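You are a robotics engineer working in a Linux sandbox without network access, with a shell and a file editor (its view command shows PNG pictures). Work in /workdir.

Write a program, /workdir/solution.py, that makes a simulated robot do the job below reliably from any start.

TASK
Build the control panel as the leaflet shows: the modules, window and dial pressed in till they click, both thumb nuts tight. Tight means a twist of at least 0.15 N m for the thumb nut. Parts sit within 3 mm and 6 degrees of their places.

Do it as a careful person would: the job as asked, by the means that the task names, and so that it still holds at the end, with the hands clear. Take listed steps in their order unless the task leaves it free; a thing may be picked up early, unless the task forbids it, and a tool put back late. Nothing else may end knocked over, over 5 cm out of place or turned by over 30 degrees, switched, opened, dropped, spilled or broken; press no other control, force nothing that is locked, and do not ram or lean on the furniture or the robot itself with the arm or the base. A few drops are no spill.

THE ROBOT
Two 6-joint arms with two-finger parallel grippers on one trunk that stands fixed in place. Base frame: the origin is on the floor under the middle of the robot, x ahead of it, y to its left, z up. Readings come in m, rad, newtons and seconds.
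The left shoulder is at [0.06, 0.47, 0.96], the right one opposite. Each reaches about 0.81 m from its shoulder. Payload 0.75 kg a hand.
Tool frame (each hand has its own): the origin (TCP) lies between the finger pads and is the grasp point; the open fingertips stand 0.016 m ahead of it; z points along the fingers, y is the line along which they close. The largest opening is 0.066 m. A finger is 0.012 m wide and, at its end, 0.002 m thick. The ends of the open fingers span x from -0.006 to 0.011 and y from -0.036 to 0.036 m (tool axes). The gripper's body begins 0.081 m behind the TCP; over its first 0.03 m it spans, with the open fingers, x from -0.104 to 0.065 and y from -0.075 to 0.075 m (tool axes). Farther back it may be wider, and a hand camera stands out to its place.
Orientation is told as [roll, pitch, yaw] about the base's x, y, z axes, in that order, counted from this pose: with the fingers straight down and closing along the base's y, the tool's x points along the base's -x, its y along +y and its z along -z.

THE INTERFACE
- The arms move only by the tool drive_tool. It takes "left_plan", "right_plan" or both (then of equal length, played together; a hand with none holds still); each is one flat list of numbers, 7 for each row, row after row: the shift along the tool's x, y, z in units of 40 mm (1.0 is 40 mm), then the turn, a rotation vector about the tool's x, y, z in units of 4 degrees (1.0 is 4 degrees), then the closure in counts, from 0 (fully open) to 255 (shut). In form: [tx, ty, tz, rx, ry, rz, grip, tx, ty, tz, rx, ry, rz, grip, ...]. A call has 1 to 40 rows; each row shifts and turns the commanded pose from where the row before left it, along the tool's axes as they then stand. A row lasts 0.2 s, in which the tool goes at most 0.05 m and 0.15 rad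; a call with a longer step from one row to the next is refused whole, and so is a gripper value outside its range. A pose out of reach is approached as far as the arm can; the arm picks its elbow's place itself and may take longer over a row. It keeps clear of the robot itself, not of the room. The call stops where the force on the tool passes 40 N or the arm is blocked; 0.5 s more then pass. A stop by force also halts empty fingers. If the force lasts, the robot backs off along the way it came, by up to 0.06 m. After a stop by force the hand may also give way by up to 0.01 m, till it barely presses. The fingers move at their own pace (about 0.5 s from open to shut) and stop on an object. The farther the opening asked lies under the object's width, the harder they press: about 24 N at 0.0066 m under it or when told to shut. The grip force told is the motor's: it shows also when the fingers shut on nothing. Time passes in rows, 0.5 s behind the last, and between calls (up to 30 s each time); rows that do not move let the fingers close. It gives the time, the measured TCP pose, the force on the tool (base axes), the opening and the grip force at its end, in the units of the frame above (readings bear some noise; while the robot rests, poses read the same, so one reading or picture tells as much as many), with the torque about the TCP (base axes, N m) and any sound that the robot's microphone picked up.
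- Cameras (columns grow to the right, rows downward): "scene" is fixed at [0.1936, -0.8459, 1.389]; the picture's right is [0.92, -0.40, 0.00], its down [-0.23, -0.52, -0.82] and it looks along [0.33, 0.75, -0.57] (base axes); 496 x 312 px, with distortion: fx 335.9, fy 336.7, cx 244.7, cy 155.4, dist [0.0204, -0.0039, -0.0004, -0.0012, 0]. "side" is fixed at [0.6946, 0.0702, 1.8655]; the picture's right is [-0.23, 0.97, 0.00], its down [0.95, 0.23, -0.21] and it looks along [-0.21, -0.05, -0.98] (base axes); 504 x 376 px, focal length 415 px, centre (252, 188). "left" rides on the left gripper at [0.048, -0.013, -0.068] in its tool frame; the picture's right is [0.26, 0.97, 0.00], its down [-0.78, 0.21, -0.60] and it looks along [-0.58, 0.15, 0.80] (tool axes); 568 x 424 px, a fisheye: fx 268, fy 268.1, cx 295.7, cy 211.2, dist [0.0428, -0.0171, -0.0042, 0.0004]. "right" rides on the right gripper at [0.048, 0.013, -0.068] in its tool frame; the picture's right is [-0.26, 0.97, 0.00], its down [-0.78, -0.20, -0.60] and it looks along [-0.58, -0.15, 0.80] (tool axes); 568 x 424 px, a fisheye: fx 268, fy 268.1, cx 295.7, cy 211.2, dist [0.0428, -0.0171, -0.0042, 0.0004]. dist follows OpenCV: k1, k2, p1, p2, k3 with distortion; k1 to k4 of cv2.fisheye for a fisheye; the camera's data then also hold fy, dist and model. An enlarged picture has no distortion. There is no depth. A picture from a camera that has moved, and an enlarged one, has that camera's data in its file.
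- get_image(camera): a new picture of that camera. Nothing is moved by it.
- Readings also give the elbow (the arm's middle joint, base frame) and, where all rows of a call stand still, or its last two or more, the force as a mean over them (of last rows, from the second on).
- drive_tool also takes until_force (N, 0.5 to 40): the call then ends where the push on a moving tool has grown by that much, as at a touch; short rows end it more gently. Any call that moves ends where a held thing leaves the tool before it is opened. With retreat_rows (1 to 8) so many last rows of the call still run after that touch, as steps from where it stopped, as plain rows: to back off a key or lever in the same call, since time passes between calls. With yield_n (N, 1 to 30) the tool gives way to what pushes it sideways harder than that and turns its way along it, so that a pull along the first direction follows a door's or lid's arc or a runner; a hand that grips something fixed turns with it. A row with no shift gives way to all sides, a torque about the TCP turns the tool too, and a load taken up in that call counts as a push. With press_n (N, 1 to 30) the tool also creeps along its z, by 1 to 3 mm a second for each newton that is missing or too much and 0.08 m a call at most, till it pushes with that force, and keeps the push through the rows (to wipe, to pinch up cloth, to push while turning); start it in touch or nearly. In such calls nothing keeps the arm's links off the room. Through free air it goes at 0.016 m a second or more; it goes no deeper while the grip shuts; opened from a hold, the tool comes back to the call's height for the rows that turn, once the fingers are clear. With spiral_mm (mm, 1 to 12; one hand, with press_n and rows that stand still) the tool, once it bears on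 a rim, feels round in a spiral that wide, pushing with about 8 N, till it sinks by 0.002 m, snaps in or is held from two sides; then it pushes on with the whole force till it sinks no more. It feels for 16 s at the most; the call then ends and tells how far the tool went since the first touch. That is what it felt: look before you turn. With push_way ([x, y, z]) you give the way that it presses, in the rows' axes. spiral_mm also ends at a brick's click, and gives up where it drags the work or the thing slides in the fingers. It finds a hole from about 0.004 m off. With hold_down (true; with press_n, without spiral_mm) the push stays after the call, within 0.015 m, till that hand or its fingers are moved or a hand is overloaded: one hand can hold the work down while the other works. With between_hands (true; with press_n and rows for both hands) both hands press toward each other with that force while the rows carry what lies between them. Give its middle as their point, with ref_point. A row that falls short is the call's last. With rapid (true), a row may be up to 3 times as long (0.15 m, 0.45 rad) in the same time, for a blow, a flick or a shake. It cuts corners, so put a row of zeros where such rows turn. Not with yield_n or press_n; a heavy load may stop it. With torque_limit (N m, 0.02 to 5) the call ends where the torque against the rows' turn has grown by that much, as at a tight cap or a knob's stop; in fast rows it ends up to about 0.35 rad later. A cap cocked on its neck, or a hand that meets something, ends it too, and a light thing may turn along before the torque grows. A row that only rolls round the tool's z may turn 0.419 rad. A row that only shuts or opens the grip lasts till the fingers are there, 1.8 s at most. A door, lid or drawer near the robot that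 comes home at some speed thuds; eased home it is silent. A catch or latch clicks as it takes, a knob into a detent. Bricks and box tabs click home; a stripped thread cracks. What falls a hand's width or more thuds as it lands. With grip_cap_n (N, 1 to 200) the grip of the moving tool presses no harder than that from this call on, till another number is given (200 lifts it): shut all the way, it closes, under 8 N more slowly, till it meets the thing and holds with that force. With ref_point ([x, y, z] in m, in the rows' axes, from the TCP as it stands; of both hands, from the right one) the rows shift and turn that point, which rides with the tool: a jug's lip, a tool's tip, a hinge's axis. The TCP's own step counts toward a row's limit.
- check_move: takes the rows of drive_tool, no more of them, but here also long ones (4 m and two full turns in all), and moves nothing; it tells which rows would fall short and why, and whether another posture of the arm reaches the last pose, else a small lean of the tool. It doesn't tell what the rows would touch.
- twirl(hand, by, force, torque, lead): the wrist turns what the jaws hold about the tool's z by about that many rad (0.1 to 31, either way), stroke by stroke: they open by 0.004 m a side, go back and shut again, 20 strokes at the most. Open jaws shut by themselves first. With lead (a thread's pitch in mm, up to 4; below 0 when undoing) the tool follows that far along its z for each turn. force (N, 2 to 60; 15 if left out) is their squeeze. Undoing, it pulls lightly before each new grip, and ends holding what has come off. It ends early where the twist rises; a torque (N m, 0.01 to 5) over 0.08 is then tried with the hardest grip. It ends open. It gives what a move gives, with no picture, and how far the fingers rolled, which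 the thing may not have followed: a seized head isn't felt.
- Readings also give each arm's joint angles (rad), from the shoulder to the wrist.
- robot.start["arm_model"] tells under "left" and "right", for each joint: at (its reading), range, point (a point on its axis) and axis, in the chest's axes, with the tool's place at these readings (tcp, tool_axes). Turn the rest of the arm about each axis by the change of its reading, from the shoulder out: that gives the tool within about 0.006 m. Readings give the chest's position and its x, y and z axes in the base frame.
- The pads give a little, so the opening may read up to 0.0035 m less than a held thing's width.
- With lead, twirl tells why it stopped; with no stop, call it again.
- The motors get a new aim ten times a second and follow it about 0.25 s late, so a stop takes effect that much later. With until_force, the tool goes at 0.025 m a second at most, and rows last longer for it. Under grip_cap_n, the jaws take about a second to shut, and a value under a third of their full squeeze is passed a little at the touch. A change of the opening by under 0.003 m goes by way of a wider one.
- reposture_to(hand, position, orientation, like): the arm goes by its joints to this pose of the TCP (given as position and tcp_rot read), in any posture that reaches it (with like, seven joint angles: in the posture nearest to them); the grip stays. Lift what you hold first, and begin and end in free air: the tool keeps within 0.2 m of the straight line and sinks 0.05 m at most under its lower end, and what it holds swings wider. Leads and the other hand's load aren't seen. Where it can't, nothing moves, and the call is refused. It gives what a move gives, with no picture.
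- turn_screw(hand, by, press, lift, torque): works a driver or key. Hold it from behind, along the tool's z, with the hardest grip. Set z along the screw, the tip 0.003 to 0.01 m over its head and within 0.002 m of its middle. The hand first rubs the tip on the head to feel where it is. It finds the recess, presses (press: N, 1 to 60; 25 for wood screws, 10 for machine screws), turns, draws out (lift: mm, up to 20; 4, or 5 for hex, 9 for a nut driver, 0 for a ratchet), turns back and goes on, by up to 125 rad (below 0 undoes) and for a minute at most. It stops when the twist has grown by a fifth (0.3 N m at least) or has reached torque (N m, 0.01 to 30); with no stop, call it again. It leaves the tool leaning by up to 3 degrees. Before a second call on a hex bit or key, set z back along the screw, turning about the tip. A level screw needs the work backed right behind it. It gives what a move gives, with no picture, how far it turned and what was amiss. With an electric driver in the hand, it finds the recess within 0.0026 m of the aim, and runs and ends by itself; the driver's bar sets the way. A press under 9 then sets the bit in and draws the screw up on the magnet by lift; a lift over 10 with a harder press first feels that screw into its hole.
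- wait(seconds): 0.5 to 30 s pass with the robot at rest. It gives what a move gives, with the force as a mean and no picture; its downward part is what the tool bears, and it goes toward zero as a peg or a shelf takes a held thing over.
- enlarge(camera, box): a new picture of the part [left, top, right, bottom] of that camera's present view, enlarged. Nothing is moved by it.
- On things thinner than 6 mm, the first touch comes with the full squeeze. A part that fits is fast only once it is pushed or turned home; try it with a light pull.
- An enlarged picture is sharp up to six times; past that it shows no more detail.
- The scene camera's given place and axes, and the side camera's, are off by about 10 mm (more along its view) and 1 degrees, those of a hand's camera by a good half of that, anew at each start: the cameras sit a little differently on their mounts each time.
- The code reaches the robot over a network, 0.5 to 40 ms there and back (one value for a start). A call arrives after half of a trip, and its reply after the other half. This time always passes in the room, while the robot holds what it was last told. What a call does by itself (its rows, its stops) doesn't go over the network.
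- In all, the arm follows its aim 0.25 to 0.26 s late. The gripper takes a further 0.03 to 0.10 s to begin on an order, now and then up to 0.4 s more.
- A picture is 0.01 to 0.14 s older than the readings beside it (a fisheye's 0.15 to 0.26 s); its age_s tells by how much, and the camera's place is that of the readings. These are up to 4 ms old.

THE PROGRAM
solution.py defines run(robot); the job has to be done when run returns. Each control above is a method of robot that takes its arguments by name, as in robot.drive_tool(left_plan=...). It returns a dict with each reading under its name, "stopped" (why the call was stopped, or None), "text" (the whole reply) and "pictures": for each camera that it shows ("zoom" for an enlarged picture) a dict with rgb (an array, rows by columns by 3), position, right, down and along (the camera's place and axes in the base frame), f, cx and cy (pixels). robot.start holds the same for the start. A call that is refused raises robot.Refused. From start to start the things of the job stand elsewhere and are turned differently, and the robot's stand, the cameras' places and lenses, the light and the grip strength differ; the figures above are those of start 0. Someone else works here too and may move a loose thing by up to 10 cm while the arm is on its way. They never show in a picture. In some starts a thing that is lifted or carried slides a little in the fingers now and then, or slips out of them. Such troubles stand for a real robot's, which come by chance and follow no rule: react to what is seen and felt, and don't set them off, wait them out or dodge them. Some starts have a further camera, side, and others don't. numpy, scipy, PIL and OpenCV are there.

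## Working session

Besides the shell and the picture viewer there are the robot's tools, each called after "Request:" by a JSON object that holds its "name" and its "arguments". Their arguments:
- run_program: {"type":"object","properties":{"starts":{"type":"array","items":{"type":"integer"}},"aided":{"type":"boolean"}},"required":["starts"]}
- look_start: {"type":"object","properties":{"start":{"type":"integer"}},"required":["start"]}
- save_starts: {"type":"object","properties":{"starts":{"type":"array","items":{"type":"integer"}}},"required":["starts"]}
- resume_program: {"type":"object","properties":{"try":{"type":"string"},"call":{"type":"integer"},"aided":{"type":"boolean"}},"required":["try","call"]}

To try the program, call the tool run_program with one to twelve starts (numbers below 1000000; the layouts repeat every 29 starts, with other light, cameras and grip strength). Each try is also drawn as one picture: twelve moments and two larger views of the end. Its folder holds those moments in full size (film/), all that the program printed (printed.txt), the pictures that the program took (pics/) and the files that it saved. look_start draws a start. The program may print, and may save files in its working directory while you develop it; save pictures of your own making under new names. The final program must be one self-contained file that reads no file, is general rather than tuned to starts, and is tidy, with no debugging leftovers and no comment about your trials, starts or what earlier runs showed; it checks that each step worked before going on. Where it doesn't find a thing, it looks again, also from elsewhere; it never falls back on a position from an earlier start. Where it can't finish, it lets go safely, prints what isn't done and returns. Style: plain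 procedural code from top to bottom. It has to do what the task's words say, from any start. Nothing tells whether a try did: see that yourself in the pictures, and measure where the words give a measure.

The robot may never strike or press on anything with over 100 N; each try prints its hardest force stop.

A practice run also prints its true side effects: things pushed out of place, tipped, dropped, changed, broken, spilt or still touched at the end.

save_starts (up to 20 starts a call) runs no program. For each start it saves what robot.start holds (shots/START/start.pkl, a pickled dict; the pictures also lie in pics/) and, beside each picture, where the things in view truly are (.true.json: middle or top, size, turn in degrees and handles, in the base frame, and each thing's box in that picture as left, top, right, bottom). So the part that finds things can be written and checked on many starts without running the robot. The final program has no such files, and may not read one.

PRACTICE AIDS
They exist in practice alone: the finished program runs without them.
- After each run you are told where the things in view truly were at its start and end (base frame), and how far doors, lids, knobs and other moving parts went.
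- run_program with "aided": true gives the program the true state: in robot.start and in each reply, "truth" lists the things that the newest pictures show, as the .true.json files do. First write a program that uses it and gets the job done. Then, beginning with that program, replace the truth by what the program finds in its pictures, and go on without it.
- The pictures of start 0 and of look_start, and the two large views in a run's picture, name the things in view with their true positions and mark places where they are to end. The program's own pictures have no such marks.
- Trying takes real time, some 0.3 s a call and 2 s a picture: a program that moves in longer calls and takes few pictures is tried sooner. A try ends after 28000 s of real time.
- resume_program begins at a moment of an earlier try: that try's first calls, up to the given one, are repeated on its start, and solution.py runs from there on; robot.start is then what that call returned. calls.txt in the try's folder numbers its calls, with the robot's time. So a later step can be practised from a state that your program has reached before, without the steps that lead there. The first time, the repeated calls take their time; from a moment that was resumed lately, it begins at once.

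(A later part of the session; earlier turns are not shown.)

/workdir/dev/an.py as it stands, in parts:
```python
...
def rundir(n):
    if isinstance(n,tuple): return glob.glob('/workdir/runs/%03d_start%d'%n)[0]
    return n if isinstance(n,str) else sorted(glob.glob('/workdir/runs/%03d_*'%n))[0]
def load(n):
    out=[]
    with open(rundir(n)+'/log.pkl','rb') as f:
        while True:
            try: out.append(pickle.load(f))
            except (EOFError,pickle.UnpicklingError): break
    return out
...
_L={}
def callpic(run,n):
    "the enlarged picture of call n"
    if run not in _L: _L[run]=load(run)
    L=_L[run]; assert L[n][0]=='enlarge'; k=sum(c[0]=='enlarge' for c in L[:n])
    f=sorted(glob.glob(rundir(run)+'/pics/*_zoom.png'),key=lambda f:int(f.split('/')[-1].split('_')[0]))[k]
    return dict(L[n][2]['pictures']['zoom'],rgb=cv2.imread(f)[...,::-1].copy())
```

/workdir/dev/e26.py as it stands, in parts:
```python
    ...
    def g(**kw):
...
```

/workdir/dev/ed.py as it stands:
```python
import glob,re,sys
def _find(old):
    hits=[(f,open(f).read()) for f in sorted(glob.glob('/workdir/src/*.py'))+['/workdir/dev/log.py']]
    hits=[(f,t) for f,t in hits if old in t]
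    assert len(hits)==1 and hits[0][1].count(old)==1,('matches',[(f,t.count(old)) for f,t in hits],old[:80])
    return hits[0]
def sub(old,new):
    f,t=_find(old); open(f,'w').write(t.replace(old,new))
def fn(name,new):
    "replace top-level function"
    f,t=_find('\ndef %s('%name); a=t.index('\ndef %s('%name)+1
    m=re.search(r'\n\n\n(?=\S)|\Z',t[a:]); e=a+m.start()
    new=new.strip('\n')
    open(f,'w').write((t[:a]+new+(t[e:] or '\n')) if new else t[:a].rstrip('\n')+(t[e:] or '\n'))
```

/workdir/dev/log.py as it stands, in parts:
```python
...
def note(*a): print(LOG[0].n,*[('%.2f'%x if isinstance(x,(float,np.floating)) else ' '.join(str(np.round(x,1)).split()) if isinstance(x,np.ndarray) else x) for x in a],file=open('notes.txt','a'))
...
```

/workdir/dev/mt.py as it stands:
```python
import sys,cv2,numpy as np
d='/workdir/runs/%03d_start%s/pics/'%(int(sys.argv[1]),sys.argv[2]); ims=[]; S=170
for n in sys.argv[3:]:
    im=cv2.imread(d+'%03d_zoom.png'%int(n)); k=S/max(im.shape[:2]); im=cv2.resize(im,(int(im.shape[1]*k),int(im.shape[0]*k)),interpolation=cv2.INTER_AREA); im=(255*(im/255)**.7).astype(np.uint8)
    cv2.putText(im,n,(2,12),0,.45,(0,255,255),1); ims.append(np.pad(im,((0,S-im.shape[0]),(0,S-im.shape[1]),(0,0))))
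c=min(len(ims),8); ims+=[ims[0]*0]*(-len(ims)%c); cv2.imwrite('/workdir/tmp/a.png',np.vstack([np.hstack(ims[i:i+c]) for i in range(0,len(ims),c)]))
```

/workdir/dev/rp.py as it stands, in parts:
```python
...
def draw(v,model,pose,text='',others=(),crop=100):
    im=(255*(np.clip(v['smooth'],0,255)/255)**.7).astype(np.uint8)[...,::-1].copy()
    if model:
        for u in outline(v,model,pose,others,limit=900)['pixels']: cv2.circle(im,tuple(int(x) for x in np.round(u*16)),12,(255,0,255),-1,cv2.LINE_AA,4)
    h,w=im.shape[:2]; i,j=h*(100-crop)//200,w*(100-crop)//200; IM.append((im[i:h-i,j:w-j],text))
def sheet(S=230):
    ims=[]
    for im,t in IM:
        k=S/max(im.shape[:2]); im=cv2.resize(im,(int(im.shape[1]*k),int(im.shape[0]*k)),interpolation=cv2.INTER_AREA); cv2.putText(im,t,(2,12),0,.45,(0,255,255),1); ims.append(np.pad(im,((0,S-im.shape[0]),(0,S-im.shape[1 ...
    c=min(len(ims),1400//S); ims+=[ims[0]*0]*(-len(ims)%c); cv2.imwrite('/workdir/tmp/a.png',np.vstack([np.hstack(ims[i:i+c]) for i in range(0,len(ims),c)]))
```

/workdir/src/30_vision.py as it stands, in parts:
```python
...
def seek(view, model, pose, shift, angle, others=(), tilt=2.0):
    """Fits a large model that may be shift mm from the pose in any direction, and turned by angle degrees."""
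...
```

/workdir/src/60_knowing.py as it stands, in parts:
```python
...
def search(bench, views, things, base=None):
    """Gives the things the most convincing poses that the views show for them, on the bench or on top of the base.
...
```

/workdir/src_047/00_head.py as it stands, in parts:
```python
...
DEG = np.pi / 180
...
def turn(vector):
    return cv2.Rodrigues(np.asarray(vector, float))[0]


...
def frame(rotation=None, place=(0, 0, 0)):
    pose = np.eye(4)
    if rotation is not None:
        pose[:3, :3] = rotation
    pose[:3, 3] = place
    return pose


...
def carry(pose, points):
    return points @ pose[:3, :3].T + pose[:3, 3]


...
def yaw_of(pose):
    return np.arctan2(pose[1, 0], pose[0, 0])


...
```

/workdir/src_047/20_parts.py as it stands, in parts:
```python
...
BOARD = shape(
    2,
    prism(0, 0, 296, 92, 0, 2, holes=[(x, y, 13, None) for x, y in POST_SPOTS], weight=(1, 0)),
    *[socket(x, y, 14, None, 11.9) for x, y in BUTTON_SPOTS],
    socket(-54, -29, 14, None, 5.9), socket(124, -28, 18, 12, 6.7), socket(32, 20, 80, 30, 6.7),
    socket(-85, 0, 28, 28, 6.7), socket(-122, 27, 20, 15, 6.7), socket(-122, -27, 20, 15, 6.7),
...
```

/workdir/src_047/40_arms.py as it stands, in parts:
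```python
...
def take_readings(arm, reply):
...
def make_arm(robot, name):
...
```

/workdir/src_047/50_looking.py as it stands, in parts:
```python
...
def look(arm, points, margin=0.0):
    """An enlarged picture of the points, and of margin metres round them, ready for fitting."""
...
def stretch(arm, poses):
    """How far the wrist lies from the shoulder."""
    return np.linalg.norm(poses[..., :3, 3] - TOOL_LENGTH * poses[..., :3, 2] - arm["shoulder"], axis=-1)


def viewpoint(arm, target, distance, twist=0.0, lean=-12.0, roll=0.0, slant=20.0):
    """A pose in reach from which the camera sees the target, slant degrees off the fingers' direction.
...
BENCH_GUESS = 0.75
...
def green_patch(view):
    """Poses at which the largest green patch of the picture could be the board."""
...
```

```bash
cd /workdir; cut -c1-150 runs/049_start311/notes.txt | head -60; sed -n '/^def viewpoint/,$p' src/50_looking.py
```

```text
7 board 0.91
21  fingers [9.5 8.5 9.4 9.9 9.7 8.5 8.4]
21 good views 7
25 board 0.38
28 board 0.55
42  fingers [10. 10. 9.7 9.3 9.3 10. 7.4]
42 good views 0
42 TROUBLE the left hand doesn't see the circuit board and its fingers well enough
46 board 0.89
60  fingers [9.7 8.8 9.6 9.9 9.7 8.5 8.4]
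60 good views 7
64 board 0.40
67 board 0.55
81  fingers [ 9.8 10. 9.7 9.3 9.3 10. 7.4]
81 good views 0
81 TROUBLE the left hand doesn't see the circuit board and its fingers well enough
85 board 0.89
99  fingers [9.7 8.6 9.5 9.9 9.7 8.5 8.6]
99 good views 7
103 board 0.40
106 board 0.57
120  fingers [ 9.9 9.9 9.8 9.3 9.4 10. 7.5]
120 good views 0
120 TROUBLE the left hand doesn't see the circuit board and its fingers well enough
120 GIVE UP Traceback (most recent call last):
  File "solution.py", line 2606, in run
    bench = get_ready(arms)
  File "solution.py", line 2591, in get_ready
    bench = take_stock(arms, calibrate_arms(arms))
                             ~~~~~~~~~~~~~~^^^^^^
  File "solution.py", line 1316, in calibrate_arms
    raise RuntimeError(f"the {arm['name']} hand doesn't see the circuit board and its fingers well enough")
RuntimeError: the left hand doesn't see the circuit board and its fingers well enough

def viewpoint(arm, target, distance, twist=0.0, lean=-12.0, roll=0.0, slant=20.0):
    """A pose in reach from which the camera sees the target, slant degrees off the fingers' direction.

    The tool leans outward by lean degrees, or by more where the target is too far for that.
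    """
    eye = camera_mount(arm, arm["errors"])[:3, 3]
    spot = eye + distance * (np.cos(slant * DEG) * Z - np.sin(slant * DEG) * unit(eye * [1, 1, 0]))
    outward = unit((target - arm["shoulder"]) * [1, 1, 0])
    for lean in np.arange(lean, 60, 2):
        leaning = (lean * np.cross(-Z, outward) + roll * outward) * DEG
        pose = posed(arm, target, leaning, twist * DEG)
        pose = shifted(pose, target - carry(pose, spot))
        if stretch(arm, pose) < REACH - 0.015:
            break
    return pose


def park(arm):
    """Takes the arm up and aside, clear of the other one."""
    pose = tool_pose(arm)
    wrist = carry(pose, -TOOL_LENGTH * Z) - arm["shoulder"]
    raised = unit(wrist * [1, 1, 0]) * min(np.linalg.norm(wrist[:2]), 0.53) + max(wrist[2], 0.13) * Z
    home = posed(arm, arm["shoulder"] + [0.28, 0, 0.02], np.zeros(3), 0.0)
    if np.linalg.norm(difference(home, pose)[:3]) > 0.04:
        move(arm, shifted(pose, raised - wrist), home)


# ---------------------------------------------------------------- calibration

BENCH_GUESS = 0.75
# Views of the board: distance, twist, lean, roll, slant.
CALIBRATION_VIEWS = [(0.24, 0, -10, 0, 20), (0.22, 35, 5, 8, 20), (0.20, 80, -5, 18, 22), (0.21, 135, 22, 0, 18),
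                     (0.18, 45, 22, -14, 12), (0.21, -25, -12, -16, 22), (0.20, -85, 12, 0, 20)]


def green_patch(view):
    """Poses at which the largest green patch of the picture could be the board."""
    red, green, blue = np.log(view["smooth"] + 6).transpose(2, 0, 1)
    lit = green > np.median(green)
    patch = (green - red > np.median((green - red)[lit]) + 0.2) & (green - blue > np.median((green - blue)[lit]) + 0.1)
    labels, count = ndimage.label(ndimage.binary_closing(ndimage.binary_opening(patch), iterations=4))
    if not count:
        return []
    pixels = np.argwhere(labels == 1 + np.argmax(np.bincount(labels.ravel())[1:]))[:, ::-1]
    middle, sides, angle = cv2.minAreaRect(on_level(view, pixels, BENCH_GUESS + 0.01)[:, :2].astype(np.float32))
    yaw = angle * DEG + (np.pi / 2 if sides[1] > sides[0] else 0)
    eye = view["pose"][:3, 3]
    return [frame(turn(Z * (yaw + half)), eye + scale * ([*middle, BENCH_GUESS + 0.01] - eye))
            for scale in (1, 0.296 / max(*sides, 0.15)) for half in (0, np.pi)]


def calibrate(arms, sightings, board):
    """The joints' zero errors, the cameras' mounting errors and the board's pose that explain the sightings."""
    scale = np.r_[np.tile(np.r_[np.array([2, 1, 1, 3, 3, 3]) * DEG, [6 * MM] * 3, [0.7 * DEG] * 3], len(arms)),
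                  [50 * MM] * 3, 2 * DEG, 2 * DEG, 20 * DEG]
    level = frame(turn(Z * yaw_of(board)), board[:3, 3])

    def misfits(x):
        x = x * scale
        result = []
        for k, angles, seen, weights in sightings:
            errors = x[12 * k:12 * k + 12]
            camera = camera_mount(arms[k], errors)
            if angles is not None:
                camera = inverse(nudged(level, x[-6:])) @ chain(arms[k], angles + errors[:6])[0] @ camera
            misfit = weights @ difference(camera @ seen, np.eye(4))
            result.append(misfit / (1 + misfit @ misfit / 25) ** 0.25)
        return np.r_[np.concatenate(result), x / scale]

    start = np.r_[np.concatenate([arm["errors"] for arm in arms]), difference(board, level)]
    x = least_squares(misfits, start / scale, max_nfev=8).x * scale
    for k, arm in enumerate(arms):
        arm["errors"] = x[12 * k:12 * k + 12]
    return nudged(level, x[-6:])


def sighting(view, found, noise):
    """A fitted pose in the camera's frame, and weights for its misfit in the thing's own axes."""
    axes = np.kron(np.eye(2), found["pose"][:3, :3])
    doubt = np.linalg.inv(axes.T @ found["information"] @ axes + np.eye(6)) + noise
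    return inverse(view["pose"]) @ found["pose"], np.linalg.cholesky(np.linalg.inv(doubt)).T


def sight_fingers(arm, views):
    """Sightings of the fingers in (view, gap) pairs, at the one place that suits all the views best."""
    pairs = [(dict(view, pose=arm["mount"], free=np.ones_like(view["free"]), maps={}), finger_shape(gap)) for view, gap in views]
    guesses = [seek(*pair, np.eye(4), shift, 0, tilt=0.7)["pose"] for pair in pairs for shift in (8, 16)]
    fits = max(([fit(*pair, guess, spread(2, 0.5), reach=6) for pair in pairs] for guess in guesses),
               key=lambda fits: sum(found["share"] for found in fits))
    note(" fingers", np.array([10 * found["share"] for found in fits]))
    return [sighting(view, found, spread(0.15, 0.1)) for (view, _), found in zip(pairs, fits) if found["share"] > 0.7]


def find_board(arm):
    for aside, twist in ((0, 45), (0.2, 45), (-0.2, 45), (0.1, 0), (-0.1, 0), (0.35, 80), (-0.35, 80)):
        target = np.array([0.45, aside, BENCH_GUESS])
        move(arm, viewpoint(arm, target, 0.34, np.sign(arm["shoulder"][1]) * twist), rest=2)
        guesses = green_patch(look(arm, target, 0.4))
        if guesses:
            view = look(arm, carry(guesses[0], BOARD["corners"]), 0.03)
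            found = max((seek(view, BOARD, guess, 25, 4) for guess in guesses), key=lambda f: f["share"])
            note("board", found["share"])
            if found["share"] > 0.55:
                return found["pose"]
    raise RuntimeError("the circuit board isn't found")


def calibrate_arms(arms):
    """Each hand looks at the board and at its own fingers from several sides. Gives the board's pose."""
    sightings = []
    for arm in arms[::-1]:
        park(arm)
    for k, arm in enumerate(arms):
        park(arms[1 - k])
        side = np.sign(arm["shoulder"][1])
        expected = find_board(arm)
        board = board if k else expected
        good, views = 0, []
        for n, (distance, twist, lean, roll, slant) in enumerate(CALIBRATION_VIEWS):
            arm["grip"] = 90 * (n % 2)
            target = expected[:3, 3] + side * 0.05 * Y
            move(arm, viewpoint(arm, target, distance, side * twist, lean, side * roll, slant), rest=2)
            view = look(arm, [target, carry(tool_pose(arm), np.array([-0.06, 0, 0.12]))], 0.12)
            views.append((view, arm["gap"]))
            found = seek(view, BOARD, expected, *((20, 3) if good < 3 else (8, 0)))
            if found["share"] > 0.55:
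                sightings.append((k, arm["angles"], *sighting(view, found, spread(0.5, 0.13))))
                expected = board = calibrate(arms, sightings, board)
                good += 1
        fingers = sight_fingers(arm, views)
        note("good views", good)
        if good < 4 or not fingers:
            raise RuntimeError(f"the {arm['name']} hand doesn't see the circuit board and its fingers well enough")
        sightings += [(k, None, *seen) for seen in fingers]
        board = calibrate(arms, sightings, board)
    return board
```

```bash
cd /workdir; cat > dev/drops.py <<'E'
import sys,glob,re
for f in sorted(glob.glob('/workdir/runs/%03d_*/notes.txt'%int(sys.argv[1]))):
    out=[]; cur=None
    for l in open(f):
        m=re.search(r'STEP (\d+) (.*) (\d+) call (\d+) t=(\d+)',l)
        if m:
            if m[3]=='0':
                if cur: cur['dt']=int(m[5])-cur['t']
                cur=dict(name=m[2].split()[-1],t=int(m[5]),n=m[4],drop='',dt='?'); out.append(cur)
            cur['a']=m[3]
        if 'X DROP' in l: cur['drop']='*'
        if 'X LOST' in l: cur['drop']+=' LOST('+l.split()[-1]+')'
    print(f.split('/')[3][-3:],'; '.join('%s%s @%s %sx %ss'%(c['name'],c['drop'],c['n'],c['a'],c['dt']) for c in out if c['drop'] or int(c['a'])>4))
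E
python3 dev/drops.py 49
```

```text
293 board* @86 3x 143s; switch* @185 2x 68s; plug* @302 3x 187s; button* @415 2x 46s; button* @490 2x 107s; ring* @559 2x 59s; fascia* @611 4x 246s; dial* @1113 2x 171s; window* @1221 2x ?s
295 board* @82 3x 388s; display* @371 3x 234s; buzzer* @448 2x 102s; button* @593 2x 63s; button* @698 3x 77s; ring* @761 2x 109s; fascia* @828 3x 236s; nut* @977 3x 308s; nut* @1217 10x 693s; window* @1747 2x ?s
298 board* @82 2x 118s; switch* @165 2x 132s; display* @236 3x 187s; buzzer* LOST(found) @331 7x 1699s; relay* @1169 1x 41s; button* @1236 3x 118s; fascia* LOST(time) @1429 3x ?s
300 board* @82 2x 125s; display* @226 4x 400s; button* @483 3x 129s; button* @572 3x 153s; ring* @670 2x 110s; fascia* @736 3x 153s; nut* @1064 2x 270s; dial* @1265 2x 168s; window* LOST(time) @1375 5x ?s
302 board* @82 2x 105s; switch* @154 3x 160s; buzzer* @354 2x 52s; plug* @391 3x 148s; relay* @484 3x 149s; button* @580 2x 99s; button* @708 3x 118s; ring* @790 2x 81s; fascia* @851 2x 139s; nut* @1146 2x 228s; dial* LOST(found) @1329 13x 903s; window LOST(time) @1819 0x ?s
304 board* @82 2x 135s; display* @223 3x 243s; plug* @359 8x 403s; relay* @643 2x 146s; button* @875 3x 124s; ring* @965 2x 109s; fascia* @1037 3x 158s; nut* @1353 2x 207s; dial* @1531 2x 118s
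306 board* @82 3x 178s; buzzer* @288 8x 549s; button* @646 3x 151s; button* @746 3x 120s; button* @831 2x 101s; fascia* @926 3x 161s; nut* @1024 3x 653s; nut LOST(found) @1458 0x 416s
309 board* @82 2x 133s; switch* @170 2x 155s; display* @272 2x 207s; plug* @364 3x 168s; relay* @466 2x 74s; button* @529 2x 54s; button* @573 3x 137s; button* @664 3x 118s; fascia* @785 2x 127s; window* LOST(time) @1334 9x ?s
311 
313 board* @82 3x 126s; buzzer* @284 3x 110s; button* @486 2x 100s; button* @551 3x 118s; button* @634 3x 103s; fascia* @745 3x 171s; nut* @1104 2x 247s; dial* @1293 2x 108s; window* @1369 2x ?s
315 board* @83 3x 177s; display* @265 5x 391s; plug* @415 3x 95s; relay* @485 2x 58s; button* @528 5x 416s; button* @802 2x 108s; button* @866 3x 79s; ring* @929 3x 113s; fascia* @1010 3x 139s; window* @1543 2x ?s
317 board* @82 3x 186s; switch* @220 3x 130s; display* @305 3x 186s; plug* @409 3x 137s; button* @578 4x 322s; button* LOST(fitted) @859 19x 493s; ring* @1162 3x 231s; fascia* @1320 13x 484s; nut* LOST(time) @1802 8x ?s
```

```bash
cd /workdir; sed -i 's/; S=170/; import os; S=int(os.environ.get("S",170))/; s/c=min(len(ims),8)/c=min(len(ims),1400\/\/S)/' dev/mt.py; ls runs/049_start311/pics | head -60 | grep zoom.png | tr '\n' ' '; S=230 python3 dev/mt.py 49 311 6 7 24 25 27 28 30 32 34 36 38 40
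```

```text
007_zoom.png 008_zoom.png 011_zoom.png 013_zoom.png 015_zoom.png 018_zoom.png 020_zoom.png 023_zoom.png 025_zoom.png 029_zoom.png 030_zoom.png 033_zoom.png 034_zoom.png 036_zoom.png 039_zoom.png 041_zoom.png 044_zoom.png 046_zoom.png 049_zoom.png 051_zoom.png 055_zoom.png 056_zoom.png 059_zoom.png 061_zoom.png 063_zoom.png 066_zoom.png [ WARN:0@0.009] global loadsave.cpp:275 findDecoder imread_('/workdir/runs/049_start311/pics/006_zoom.png'): can't open/read file: check file path/integrity
Traceback (most recent call last):
  File "/workdir/dev/mt.py", line 4, in <module>
    im=cv2.imread(d+'%03d_zoom.png'%int(n)); k=S/max(im.shape[:2]); im=cv2.resize(im,(int(im.shape[1]*k),int(im.shape[0]*k)),interpolation=cv2.INTER_AREA); im=(255*(im/255)**.7).astype(np.uint8)
                                                     ^^^^^^^^
AttributeError: 'NoneType' object has no attribute 'shape'
```

View /workdir/tmp/a.png

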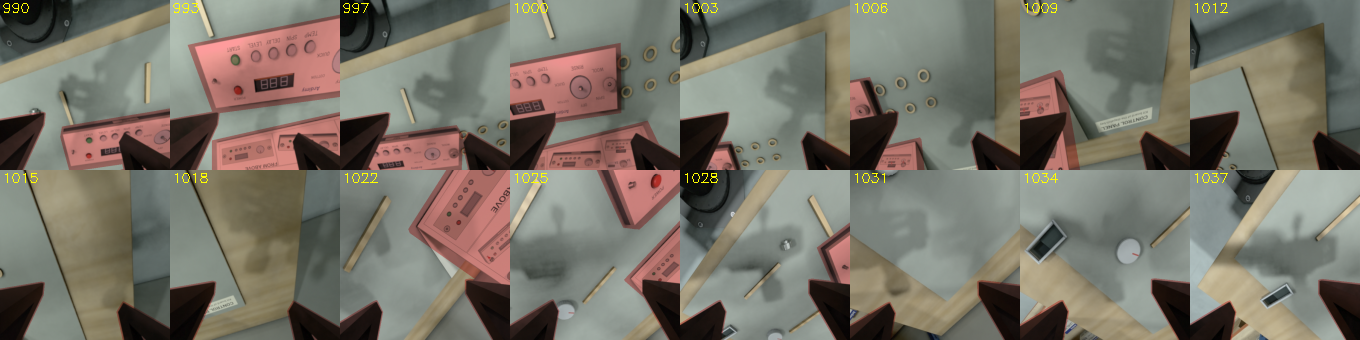

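```bash
cd /workdir; cat > tmp/c1.py <<'E'
import sys; sys.path.insert(0,'/workdir/dev')
from rp import *
def calview(run,n,pts=None):
    p=callpic(run,n); L=an._L[run]; name=L[n][1]['camera']
    st=dict(L[0][2]); st['pictures']={c:dict(q,rgb=np.zeros((424,568,3))) for c,q in st['pictures'].items()}
    a=make_arm(types.SimpleNamespace(start=st),name)
    r=[c[2] for c in L[:n] if 'left_position' in c[2]][-1]; take_readings(a,r)
    a['robot']=types.SimpleNamespace(enlarge=lambda **k:{'pictures':{'zoom':p}}); return look(a,[.5,0,.75],.1)
if __name__=='__main__':
  run=(49,311)
  for n in (6,24,27):
    v=calview(run,n); g=green_patch(v); draw(v,BOARD,g[0],str(n)); v=calview(run,n+1)
    F=[seek(v,BOARD,x,25,4) for x in g]
    for x,f in zip(g,F): print(n,x[:3,3]*1e3,round(yaw_of(x)/DEG),f['pose'][:3,3]*1e3,round(yaw_of(f['pose'])/DEG),round(f['share'],2))
    draw(v,BOARD,max(F,key=lambda f:f['share'])['pose'],str(n+1))
  sheet(330)
E
python3 tmp/c1.py
```

```text
6 [324.1 -15.4 760. ] 79 [322.5 -19.1 753.7] 79 0.91
6 [324.1 -15.4 760. ] -101 [322.9 -17.1 753.5] -101 0.39
6 [324.3 -15.5 756.2] 79 [322.5 -19.1 753.7] 79 0.91
6 [324.3 -15.5 756.2] -101 [323.1 -16.7 753.3] -101 0.4
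24 [ 300.2 -115.1  760. ] 79 [ 301.8 -101.8  764.7] 79 0.38
24 [ 300.2 -115.1  760. ] -101 [ 301.6 -103.1  765.2] -101 0.32
24 [ 296.  -208.   543.5] 79 [ 288.4 -197.4  555.9] 75 0.25
24 [ 296.  -208.   543.5] -101 [ 312.7 -211.1  557.9] -98 0.29
27 [311.2 -82.7 760. ] 80 [307.2 -78.5 769.9] 79 0.55
27 [311.2 -82.7 760. ] -100 [304.8 -95.2 743.4] -100 0.33
27 [ 272.6 -194.6  591.7] 80 [ 276.4 -167.2  631.6] 84 0.32
27 [ 272.6 -194.6  591.7] -100 [ 284.7 -195.3  597.7] -95 0.29
```

View /workdir/tmp/a.png

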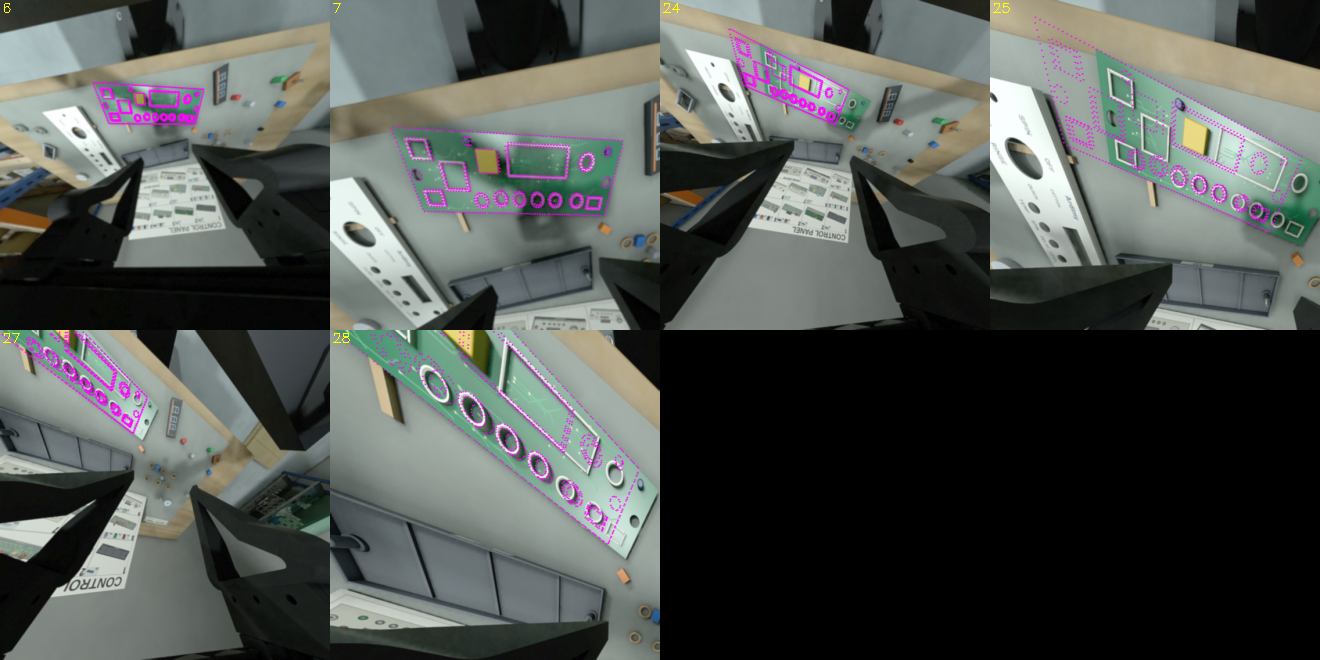

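```bash
cd /workdir; grep -h " board [01]" runs/0{32,35,38,39,45,49}_*/notes.txt | grep -v -e STEP -e examine | awk '{print $3}' | sort -n | uniq -c | awk '{printf "%s:%s ",$2,$1}'; echo; grep -h "good views" runs/0{32,35,38,39,45,49}_*/notes.txt | awk '{print $4}' | sort -n | uniq -c;  grep " board 0.[0-7]" runs/0{32,35,38,39,45,49}_*/notes.txt | grep -v -e STEP -e examine | sed 's/runs.//; s/.notes.txt//' | tr '\n' ';'
```

```text
circuit:83 0.38:1 0.40:2 0.55:2 0.57:1 0.88:1 0.89:2 0.91:7 0.92:6 0.93:11 0.94:19 0.95:38 0.96:12 0.97:1 
      3 0
     97 7
035_start121:135  try circuit board 0 0 lean 2 -20.66 [];035_start122:116  try circuit board 0 0 lean 6 -21.53 [];035_start123:127  try circuit board 0 0 lean 20 -10.87 [];035_start124:132  try circuit board 0 0 lean 24 -21.72 [];035_start125:121  try circuit board 0 0 lean 2 -18.14 [];035_start125:186  try circuit board 0 0 lean 9 -22.13 [];035_start128:132  try circuit board 0 0 lean 0 -21.67 [];035_start131:131  try circuit board 0 0 lean 4 -22.26 [];035_start134:117  try circuit board 0 0 lean 16 -21.95 [];035_start135:136  try circuit board 0 0 lean 19 -21.80 [];035_start138:124  try circuit board 0 0 lean 0 -16.50 [];035_start138:172  try circuit board 0 0 lean 0 -21.57 [];035_start139:133  try circuit board 0 0 lean 19 -21.90 [];035_start143:132  try circuit board 0 0 lean 18 -21.53 [];038_start145:144  try circuit board 0 0 lean 19 -22.01 [];038_start146:190  try circuit board 0 0 lean 38 -22.97 [];038_start147:149  try circuit board 0 0 lean 20 -22.20 [];038_start149:124  try circuit board 0 0 lean 28 -21.57 [];038_start155:130  try circuit board 0 0 lean 26 -21.93 [];038_start158:133  try circuit board 0 0 lean 0 -21.69 [];038_start159:134  try circuit board 0 0 lean 30 -22.10 [];038_start161:118  try circuit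 board 0 0 lean 19 -21.11 [];038_start162:118  try circuit board 0 0 lean 0 -12.76 [];038_start165:138  try circuit board 0 0 lean 19 -22.14 [];038_start166:119  try circuit board 0 0 lean 5 -21.72 [];038_start170:138  try circuit board 0 0 lean 20 -21.78 [];039_start174:126  try circuit board 0 0 lean 19 -21.65 [];039_start175:184  try circuit board 0 0 lean 39 -22.67 [];039_start177:111  try circuit board 0 0 lean 0 -22.13 [];039_start185:115  try circuit board 0 0 lean 20 -21.51 [];039_start198:139  try circuit board 0 0 lean 19 -21.58 [];039_start200:131  try circuit board 0 0 lean 1 -21.16 [];039_start202:144  try circuit board 0 0 lean 0 -20.53 [];039_start214:134  try circuit board 0 0 lean 20 -9.59 [];039_start227:124  try circuit board 0 0 lean 19 -22.46 [];039_start229:126  try circuit board 0 0 lean 0 -20.89 [];039_start231:122  try circuit board 0 0 lean 0 -20.29 [];045_start232:151  try circuit board 0 0 lean 25 -22.58 [];045_start234:139  try circuit board 0 0 lean 20 -21.52 [];045_start236:136  try circuit board 0 0 lean 31 -21.76 [];045_start238:127  try circuit board 0 0 lean 6 -21.95 [];045_start241:122  try circuit board 0 0 lean 0 -22.80 [];045_start243:133  try circuit board 0 0 lean 20 -21.22 [];045_start245:120  try circuit board 0 0 lean 0 -10.45 [];045_start245:212  try circuit board 0 0 lean 0 -22.14 [];045_start247:117  try circuit board 0 0 lean 0 -21.55 [];045_start250:128  try circuit board 0 0 lean 9 -21.65 [];045_start253:123  try circuit board 0 0 lean 4 -22.21 [];045_start256:123  try circuit board 0 0 lean 19 -21.76 [];045_start259:116  try circuit board 0 0 lean 9 -22.03 [];049_start293:179  try circuit board 0 0 lean 0 -22.08 [];049_start295:283  try circuit board 0 0 lean 9 -10.03 [];049_start298:159  try circuit board 0 0 lean 19 -22.55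 [];049_start300:157  try circuit board 0 0 lean 20 -21.25 [];049_start302:148  try circuit board 0 0 lean 0 -21.65 [];049_start304:169  try circuit board 0 0 lean 20 -21.61 [];049_start306:181  try circuit board 0 0 lean 19 -0.04 [];049_start309:164  try circuit board 0 0 lean 20 -21.20 [];049_start311:25 board 0.38;049_start311:28 board 0.55;049_start311:64 board 0.40;049_start311:67 board 0.55;049_start311:103 board 0.40;049_start311:106 board 0.57;049_start313:167  try circuit board 0 0 lean 26 -15.66 [];049_start315:202  try circuit board 0 0 lean 19 -21.07 [];049_start317:214  try circuit board 0 0 lean 19 -21.65 [];
```

```bash
cd /workdir/dev; python3 - <<'E'
from ed import *
sub('''    """Poses at which the largest green patch of the picture could be the board."""''','''    """Poses at which the largest green patch of the picture could be the board, or as much of it as is free of glare."""''')
sub('''    eye = view["pose"][:3, 3]
    return [frame(turn(Z * (yaw + half)), eye + scale * ([*middle, BENCH_GUESS + 0.01] - eye))
            for scale in (1, 0.296 / max(*sides, 0.15)) for half in (0, np.pi)]
''','''    eye, middle, slack = view["pose"][:3, 3], np.array([*middle, BENCH_GUESS + 0.01]), abs(0.296 - max(sides)) / 2
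    spots = [middle + way * turn(Z * yaw)[:, 0] for way in np.linspace(-slack, slack, 2 + int(slack / 0.02))]
    spots.append(eye + (middle - eye) * 0.296 / max(*sides, 0.25))
    return [frame(turn(Z * (yaw + half)), spot) for spot in spots for half in (0, np.pi)]
''')
sub('''((0, 45), (0.2, 45), (-0.2, 45), (0.1, 0), (-0.1, 0), (0.35, 80), (-0.35, 80)):''','''((0, 45), (0.1, 0), (-0.1, 0), (0, 90), (0.2, 45), (-0.2, 45), (0.35, 80), (-0.35, 80)):''')
sub('''look(arm, carry(guesses[0], BOARD["corners"]), 0.03)''','''look(arm, np.vstack([carry(guess, BOARD["corners"]) for guess in guesses]), 0.03)''')
sub('''            note("board", found["share"])
            if found["share"] > 0.55:''','''            note("board", found["share"])
            if found["share"] > 0.72:''')
E
cd ..; sed -i 's/    for x,f in zip(g,F): print.*/    f=max(F,key=lambda f:f["share"]); print(n,len(g),f["pose"][:3,3]*1e3,f["share"])/' tmp/c1.py; python3 tmp/c1.py; cat > tmp/c2.py <<'E'
import sys; sys.path.insert(0,'/workdir/tmp')
from c1 import *
for run in [(49,293),(49,302),(49,306),(45,234),(45,253),(38,170)]:
    load(run); L=an._L[run] if run in an._L else load(run)
    for n in [int(l.split()[0]) for l in open(rundir(run)+'/notes.txt') if l.split()[1:2]==['board']]:
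        g=green_patch(calview(run,n-1)); v=calview(run,n); print(run,n,len(g),round(max(seek(v,BOARD,x,25,4)['share'] for x in g),2),end=' | ')
st=dict(L[0][2]); st['pictures']={c:dict(q,rgb=np.zeros((424,568,3))) for c,q in st['pictures'].items()}
print()
for name in('left','right'):
  a=make_arm(types.SimpleNamespace(start=st),name)
  for aside, twist in ((0, 45), (0.1, 0), (-0.1, 0), (0, 90), (0.2, 45), (-0.2, 45), (0.35, 80), (-0.35, 80)):
    p=viewpoint(a,np.array([.45,aside,.75]),.34,np.sign(a['shoulder'][1])*twist); print(name,aside,twist,p[:3,3]*1e3,round(np.arccos(-p[2,2])/DEG),round(stretch(a,p),3),end=' | ')
E
python3 tmp/c2.py
```

```text
6 6 [322.5 -19.1 753.7] 0.9068048008759525
24 12 [312.4 -46.3 764.7] 0.9267618738313174
27 10 [312.6 -50.3 769.7] 0.9088119217633303
(49, 293) 7 6 0.92 | (49, 293) 25 6 0.88 | (49, 302) 7 6 0.91 | (49, 302) 25 6 0.93 | (49, 306) 7 6 0.95 | (49, 306) 25 6 0.96 | (45, 234) 7 6 0.94 | (45, 234) 25 6 0.91 | (45, 253) 7 6 0.93 | (45, 253) 25 6 0.91 | (38, 170) 7 6 0.94 | (38, 170) 25 6 0.94 | 
left 0 45 [361.7  16.7 993.9] 8 0.566 | left 0.1 0 [ 404.6  120.9 1005.1] 4 0.56 | left -0.1 0 [366.8  -6.9 978. ] 14 0.56 | left 0 90 [365.6  -0.1 995.9] 16 0.555 | left 0.2 45 [ 418.   152.5 1003.5] 8 0.561 | left -0.2 45 [ 325.7 -100.5  955.5] 28 0.563 | left 0.35 80 [484.5 269.5 994.7] 12 0.56 | left -0.35 80 [ 305.8 -202.5  908.2] 52 0.563 | right 0 45 [361.2 -15.6 993.9] 8 0.567 | right 0.1 0 [365.8   7.2 977.8] 14 0.56 | right -0.1 0 [ 403.6 -120.4 1005. ] 4 0.561 | right 0 90 [366.    1.2 996. ] 16 0.556 | right 0.2 45 [325.2 101.5 955.7] 28 0.564 | right -0.2 45 [ 417.7 -151.4 1003.3] 8 0.562 | right 0.35 80 [305.7 203.3 908.9] 52 0.565 | right -0.35 80 [ 485.2 -268.7  994.4] 12 0.561 | 
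```

```bash
cd /workdir; cat n.sh v.py; F='STEP|TROUBLE|X |search|examine|plan|hover|seated|gap'; awk '$1>=331 && $1<=640' runs/049_start298/notes.txt | grep -E "$F" | cut -c1-110 | head -70
```

```text
#!/bin/sh
# n.sh RUN START FROM TO [grep-pattern]
f=$(printf "/workdir/runs/%03d_start%d/notes.txt" $1 $2)
awk -v a=$3 -v b=$4 '$1>=a && $1<=b' $f | grep -E "${5:-.}" | sed 's/  */ /g; s/\[ /[/g; s/ \]/]/g; s/\. / /g; s/\.\]/]/g' | cut -c1-${W:-170}
# v.py RUN START n1 n2 ... : contact sheet of overlays (S size, s start, r run, c crop%)
import sys,cv2,os,numpy as np
r,s=map(int,sys.argv[1:3]); ims=[]; S=330; C=100; cv2.imwrite('/workdir/tmp/a.png',np.zeros((8,8)))
for a in sys.argv[3:]:
    if a[0]=='S': S=int(a[1:]); continue
    if a[0]=='s': s=int(a[1:]); continue
    if a[0]=='r': r=int(a[1:]); continue
    if a[0]=='c': C=int(a[1:]); continue
    f=[f for f in ['/workdir/runs/%03d_start%d/v%04d.jpg'%(r,s,int(a)+d) for d in (0,1,-1,2,-2,3,4,5)] if os.path.exists(f)]
    if not f: continue
    im=cv2.imread(f[0]); h,w=im.shape[:2]; i,j=h*(100-C)//200,w*(100-C)//200; im=im[i:h-i,j:w-j]
    k=S/max(im.shape[:2]); im=cv2.resize(im,(int(im.shape[1]*k),int(im.shape[0]*k)),interpolation=cv2.INTER_AREA)
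    if C<100: cv2.putText(im,f[0][-8:-4],(2,12),0,.45,(0,255,255),1)
    ims.append(np.pad(im,((0,S-im.shape[0]),(0,S-im.shape[1]),(0,0))))
c=min(len(ims),1400//S); ims+=[ims[0]*0]*(-len(ims)%c); cv2.imwrite('/workdir/tmp/a.png',np.vstack([np.hstack(ims[i:i+c]) for i in range(0,len(ims),c)]))
331 STEP 3 buzzer 0 call 331 t=582 cpu=180
335  examine buzzer left 0.88 [ 0.4 -0.1 1.3] tilt 1.05 foot -0.02
335  plan left 2.00 lean 20.29 width 14.00 stretch 515.87
338  hover 0.74 [ 1.1 0.2 0.2 -0.9 0.1 -0.1]
341  gap 12.70 14.00
346 X DROP buzzer [515.9 151.7 832.3] gap 0.10
346 TROUBLE X the held thing left the tool
347 STEP 3 buzzer 1 call 347 t=608 cpu=182
350  examine buzzer left 0.37 [ 6.5 13.6 0.6] tilt 153.25 foot -0.71
353  examine buzzer left 0.50 [ 6.9 13.4 0.1] tilt 178.29 foot 0.51
356  examine buzzer left 0.47 [12. 17.2 2.4] tilt 128.61 foot 0.98
359  examine buzzer left 0.36 [ 3.9 15.5 3.2] tilt 121.00 foot 1.96
365  search buzzer 1.58 [639.7 85.2 752.9]
368  examine buzzer left 0.51 [5.7 3.6 6.2] tilt 43.32 foot 4.38
371  examine buzzer left 0.37 [ 7.3 -0.5 5.8] tilt 90.73 foot 6.42
374  examine buzzer left 0.44 [11.3 -5.2 10.3] tilt 62.49 foot 8.84
377  examine buzzer left 0.37 [7.2 2.7 6.9] tilt 150.00 foot 5.12
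426  search buzzer 1.57 [640.8 364.8 752.8]
430  examine buzzer left 0.58 [ 0.5 -1.9 6.1] tilt 148.88 foot 4.34
433  examine buzzer left 0.75 [-1.2 3.8 6.2] tilt 139.16 foot 4.33
436  examine buzzer left 0.32 [-5.7 6.8 4.1] tilt 144.65 foot 2.23
439  examine buzzer left 0.48 [-0.4 -2.9 6.2] tilt 175.57 foot 5.94
439  search buzzer 1.53 [500.3 -42.6 763.1]
443  examine buzzer right 0.60 [-1. -3.6 2.2] tilt 179.00 foot 12.51
446  examine buzzer right 0.62 [ 3.2 0.1 -0.3] tilt 134.35 foot 8.11
449  examine buzzer right 0.63 [-1.8 0.9 1.9] tilt 0.83 foot 12.28
452  examine buzzer right 0.59 [-0.1 -3.6 -1. ] tilt 178.10 foot 9.24
452 TROUBLE there is no way to grip the buzzer
452 STEP 3 buzzer 2 call 452 t=816 cpu=259
455  examine buzzer right 0.59 [-0.8 -0.3 3.9] tilt 178.37 foot 13.14
458  examine buzzer right 0.60 [3.8 1.1 4.6] tilt 134.97 foot 11.94
461  examine buzzer right 0.66 [3. 2.7 2.3] tilt 137.77 foot 9.67
464  examine buzzer right 0.62 [-0.1 -0.1 -0.2] tilt 177.85 foot 9.06
464 TROUBLE there is no way to grip the buzzer
464 STEP 3 buzzer 3 call 464 t=851 cpu=277
467  examine buzzer right 0.60 [-0.6 -0.2 3.7] tilt 178.59 foot 12.80
470  examine buzzer right 0.60 [3.2 3.8 0.9] tilt 134.09 foot 8.16
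473  examine buzzer right 0.59 [-1.4 4.6 3.2] tilt 179.15 foot 12.43
473  plan right 23.92 lean 39.15 width 14.00 stretch 497.10
476  hover 0.49 [ 2.2 -2.9 3.9 -4.7 -13.3 -0.4]
476 TROUBLE the buzzer isn't where it was
477 STEP 3 buzzer 4 call 477 t=890 cpu=289
480  examine buzzer right 0.60 [ 0.5 -4.6 0.5] tilt 178.84 foot 12.90
483  examine buzzer right 0.55 [ 4.9 -7.9 0.7] tilt 178.61 foot 13.07
486  examine buzzer right 0.66 [ 4.6 -1.9 -0.7] tilt 42.13 foot 9.71
489  examine buzzer right 0.60 [ 1.4 -4.8 -2.9] tilt 178.09 foot 9.38
489 TROUBLE there is no way to grip the buzzer
489 STEP 3 buzzer 5 call 489 t=923 cpu=306
492  examine buzzer right 0.59 [-0.9 0.1 3.5] tilt 178.63 foot 12.95
495  examine buzzer right 0.60 [3.8 1.6 4.4] tilt 134.79 foot 11.93
498  examine buzzer right 0.58 [-2. 5. 3.4] tilt 1.29 foot 12.88
501  examine buzzer right 0.62 [-0.3 0.3 -0.1] tilt 177.68 foot 9.22
501 TROUBLE there is no way to grip the buzzer
501 STEP 3 buzzer 6 call 501 t=953 cpu=319
507  gap 5.10 6.00
521  examine buzzer left 0.62 [2.6 6.7 6.1] tilt 139.40 foot 13.49
524  examine buzzer left 0.59 [4.4 3.3 2.1] tilt 134.01 foot 9.49
527  examine buzzer left 0.62 [ 4.3 2.6 -2.1] tilt 74.04 foot 6.31
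530  examine buzzer left 0.62 [ 4.9 2.4 -3.8] tilt 76.23 foot 4.78
536  search buzzer 1.60 [ 556.2 -103.7 762.7]
540  examine buzzer right 0.64 [ 4. -4.8 2.5] tilt 130.73 foot 10.53
543  examine buzzer right 0.63 [ 4. -5.1 -1.7] tilt 118.95 foot 6.61
546  examine buzzer right 0.63 [ 5.1 -4.7 -0.3] tilt 136.48 foot 7.69
549  examine buzzer right 0.62 [ 5.8 -3.4 -3.7] tilt 94.47 foot 6.46
549  search buzzer 1.59 [495.8 -18.9 763.3]
552  examine buzzer right 0.59 [ 3.8 -2. 2.4] tilt 135.02 foot 11.10
555  examine buzzer right 0.60 [ 5. -2.7 2.8] tilt 134.33 foot 11.49
558  examine buzzer right 0.65 [ 0.6 -0.3 0.5] tilt 1.32 foot 11.08
561  examine buzzer right 0.61 [ 0.3 -3.5 5.5] tilt 139.60 foot 14.07
611  search buzzer 1.77 [505.3 317.2 752.8]
```

```bash
cd /workdir; F='STEP|TROUBLE|X |search|plan|hover|seated|gap|examine.* 0\.[6-9]. \['; echo 302; W=105 ./n.sh 49 302 1329 1560 "$F" | head -50; echo 306;  W=105 ./n.sh 49 306 1024 1470 "$F" | head -44
```

```text
302
1329 STEP 17 dial 0 call 1329 t=2055 cpu=401
1332 examine dial right 0.86 [-0.4 0.3 0.1] tilt 0.35 foot 0.85
1332 plan right 0.07 lean 0.35 width 46.00 stretch 454.10
1335 hover 0.78 [0.7 -0.1 -0.3 0.4 -0 -0.3]
1338 gap 45.10 46.00
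1343 X DROP dial [534.2 -212.8 850.8] gap 0.00
1343 TROUBLE X the held thing left the tool
1344 STEP 17 dial 1 call 1344 t=2081 cpu=402
1362 search dial 2.38 [596.7 -196.4 758.6]
1365 examine dial right 0.80 [-2.5 0.4 2.4] tilt 0.16 foot 2.53
1365 plan right 0.64 lean 9.85 width 46.00 stretch 569.24
1368 hover 0.78 [-0.1 0.3 -0.5 0.2 -0.1 122.9]
1369 TROUBLE the right arm falls short
1371 STEP 17 dial 2 call 1371 t=2137 cpu=417
1374 examine dial right 0.79 [-0 -0.3 0.2] tilt 0.18 foot 2.21
1374 plan right 2.53 lean 9.85 width 46.00 stretch 567.08
1377 hover 0.79 [1.1 0.4 0.3 -0.8 0.2 -148.8]
1383 TROUBLE something is in the way
1384 STEP 17 dial 3 call 1384 t=2170 cpu=418
1387 examine dial right 0.79 [-1.2 -0.2 -0.5] tilt 0.20 foot 2.06
1387 plan right 2.72 lean 9.85 width 46.00 stretch 570.78
1390 hover 0.80 [0.1 -0.1 0.1 -0.3 0 7.6]
1393 gap 44.60 46.00
1404 STEP 17 dial 4 call 1404 t=2209 cpu=420
1407 examine dial right 0.74 [1.5 -0.1 0.2] tilt 0.52 foot 2.04
1407 plan right 0.35 lean 0.52 width 46.00 stretch 413.90
1410 hover 0.81 [-0.1 -0.3 0.1 1.1 0.4 -166.5]
1413 gap 43.80 46.00
1421 TROUBLE the right arm falls short
1430 STEP 17 dial 5 call 1430 t=2275 cpu=422
1433 examine dial right 0.75 [-0.1 0 -5.9] tilt 0.89 foot 1.61
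1433 plan right 0.72 lean 0.89 width 46.00 stretch 411.44
1436 hover 0.78 [0.6 0.4 0.5 0.2 1.1 9.2]
1439 gap 43.20 46.00
1446 TROUBLE the right arm falls short
1454 STEP 17 dial 6 call 1454 t=2315 cpu=423
1457 examine dial right 0.75 [0.6 0.2 -0.3] tilt 0.49 foot 1.80
1457 plan right 0.04 lean 0.49 width 46.00 stretch 419.72
1460 hover 0.74 [-0.5 0.3 0.5 -0.1 0.6 45.3]
1463 gap 43.90 46.00
1478 STEP 17 dial 7 call 1478 t=2348 cpu=425
1487 examine dial right 0.73 [3.2 -4.2 2.1] tilt 0.22 foot 36.64
1488 seated? [4.6 -3.5 1.5] [0 0.2 123.9]
1488 plan right 0.28 lean 0.22 width 46.00 stretch 524.91
1491 hover 0.66 [-4.7 4.2 11.5 -0.1 -0.3 118.1]
1494 gap 44.70 46.00
1509 examine dial right 0.72 [-0.5 -0.9 -0.4] tilt 0.90 foot 1.72
1509 plan right 0.04 lean 0.90 width 46.00 stretch 382.29
1512 hover 0.75 [-0.1 0.3 0.3 -0 1.1 41.3]
1514 gap 43.40 46.00
306
1024 examine fascia left 0.80 [-0.5 0.6 -0.9] tilt 0.04 foot 21.60
1024 seated? [2.2 2.5 1.7 0 -0 0]
1024 STEP 15 thumb nut 0 call 1024 t=1651 cpu=351
1043 search thumb nut 2.65 [413.4 -315.9 756.7]
1105 search thumb nut 2.49 [413.3 -316.7 756.3]
1117 search thumb nut 1.62 [507 201.7 756.5]
1183 search dial 2.63 [416.5 -467.9 750.9]
1183 search window 2.47 [559.1 -374 752.7]
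1183 search relay 2.84 [329.5 323.5 750.4]
1183 search thumb nut 2.75 [310.9 -310.7 756.3]
1183 search grey button 2.68 [615.1 347.8 764.7]
1183 search grey button 2.64 [426.2 316.6 763.1]
1183 search thumb nut 2.53 [412.9 -317.2 757.6]
1183 search grey button 2.49 [431.8 283 765.2]
1195 search thumb nut 1.66 [567.2 294.5 754.8]
1261 search dial 2.63 [416.3 -468.3 752.8]
1261 search window 2.42 [558.9 -373.9 755.5]
1261 search relay 2.73 [328.6 323.8 757.3]
1261 search grey button 2.61 [618 345.7 763]
1261 search thumb nut 2.56 [413 -317.9 760.9]
1261 search thumb nut 2.53 [311.1 -311.7 756.6]
1261 search grey button 2.47 [431.4 283.3 763.8]
1261 search grey button 2.40 [426.8 315.7 763.3]
1264 examine thumb nut right 0.81 [-0.6 -0 1] tilt 0.46 foot 0.92
1264 plan right 2.68 lean 0.46 width 22.00 stretch 301.06
1267 hover 0.80 [0.4 -0.1 0 0.2 -0.2 0]
1269 gap 20.00 22.00
1271 X DROP thumb nut [308.6 -314.6 804] gap 0.10
1271 TROUBLE X the held thing left the tool
1272 STEP 15 thumb nut 1 call 1272 t=2093 cpu=484
1275 examine thumb nut right 0.80 [-2.6 -2 1] tilt 0.59 foot 0.96
1275 plan right 2.79 lean 0.59 width 22.00 stretch 300.97
1278 hover 0.77 [-0.2 0.2 -0.3 0.4 -0.2 0]
1281 gap 20.50 22.00
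1291 STEP 15 thumb nut 2 call 1291 t=2116 cpu=485
1294 examine thumb nut right 0.89 [-0.2 -0.6 0.1] tilt 0.03 foot 0.39
1294 plan left 0.32 lean 0.03 width 22.00 stretch 553.02
1298 hover 0.79 [0.5 -0.2 0.5 0.4 0.2 0.3]
1300 gap 20.70 22.00
1316 STEP 15 thumb nut 3 call 1316 t=2147 cpu=487
1319 examine thumb nut left 0.81 [0 -0.3 0.1] tilt 0.08 foot 39.72
1320 seated? [0.4 -0.9 0] [0.1 0.1 2.6]
1458 STEP 16 thumb nut 0 call 1458 t=2304 cpu=489
```

```bash
cd /workdir; W=105 ./n.sh 49 306 1025 1060 "examine"; W=60 ./n.sh 49 302 1329 1380 "mark" | tr '\n' ';'; python3 v.py 49 306 S270 1027 1030 1033 1036 1046 1049 1264 s302 1332 1365 1387
```

```text
1028 examine thumb nut right 0.09 [-10.9 -4.9 1.1] tilt 104.82 foot -3.87
1031 examine thumb nut right 0.08 [-7.1 6.3 4.1] tilt 95.35 foot -0.00
1034 examine thumb nut right 0.16 [4.5 11.7 2.8] tilt 88.06 foot -0.76
1037 examine thumb nut right 0.00 [-2.8 2.4 -1.5] tilt 4.11 foot -2.46
1046 examine thumb nut right 0.47 [0.5 -1.1 0.2] tilt 177.67 foot -0.08
1049 examine thumb nut right 0.52 [0.3 -2.4 -1.8] tilt 0.51 foot -1.73
1052 examine thumb nut right 0.48 [-1 0 -0.8] tilt 1.28 foot -0.88
1055 examine thumb nut right 0.46 [-1.4 -2.1 -1.9] tilt 1.90 foot -2.04
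1332 mark 1.13 0.60;1335 mark 1.19 -0.38;1340 mark 1.13 -0.36;1347 mark 0.04 92.37;1347 mark 0.15 175.86;1350 mark 0.15 -55.74;1350 mark 0.15 -35.26;1353 mark 0.15 -0.59;1353 mark 0.15 64.82;1356 mark 0.01 -82.05;1356 mark 0.01 107.25;1365 mark 0.01 168.57;1368 mark 0.02 122.90;1374 mark 0.02 16.61;1377 mark 0.09 -149.02;[ WARN:0@0.007] global loadsave.cpp:1063 imwrite_ Unsupported depth image for selected encoder is fallbacked to CV_8U.
```

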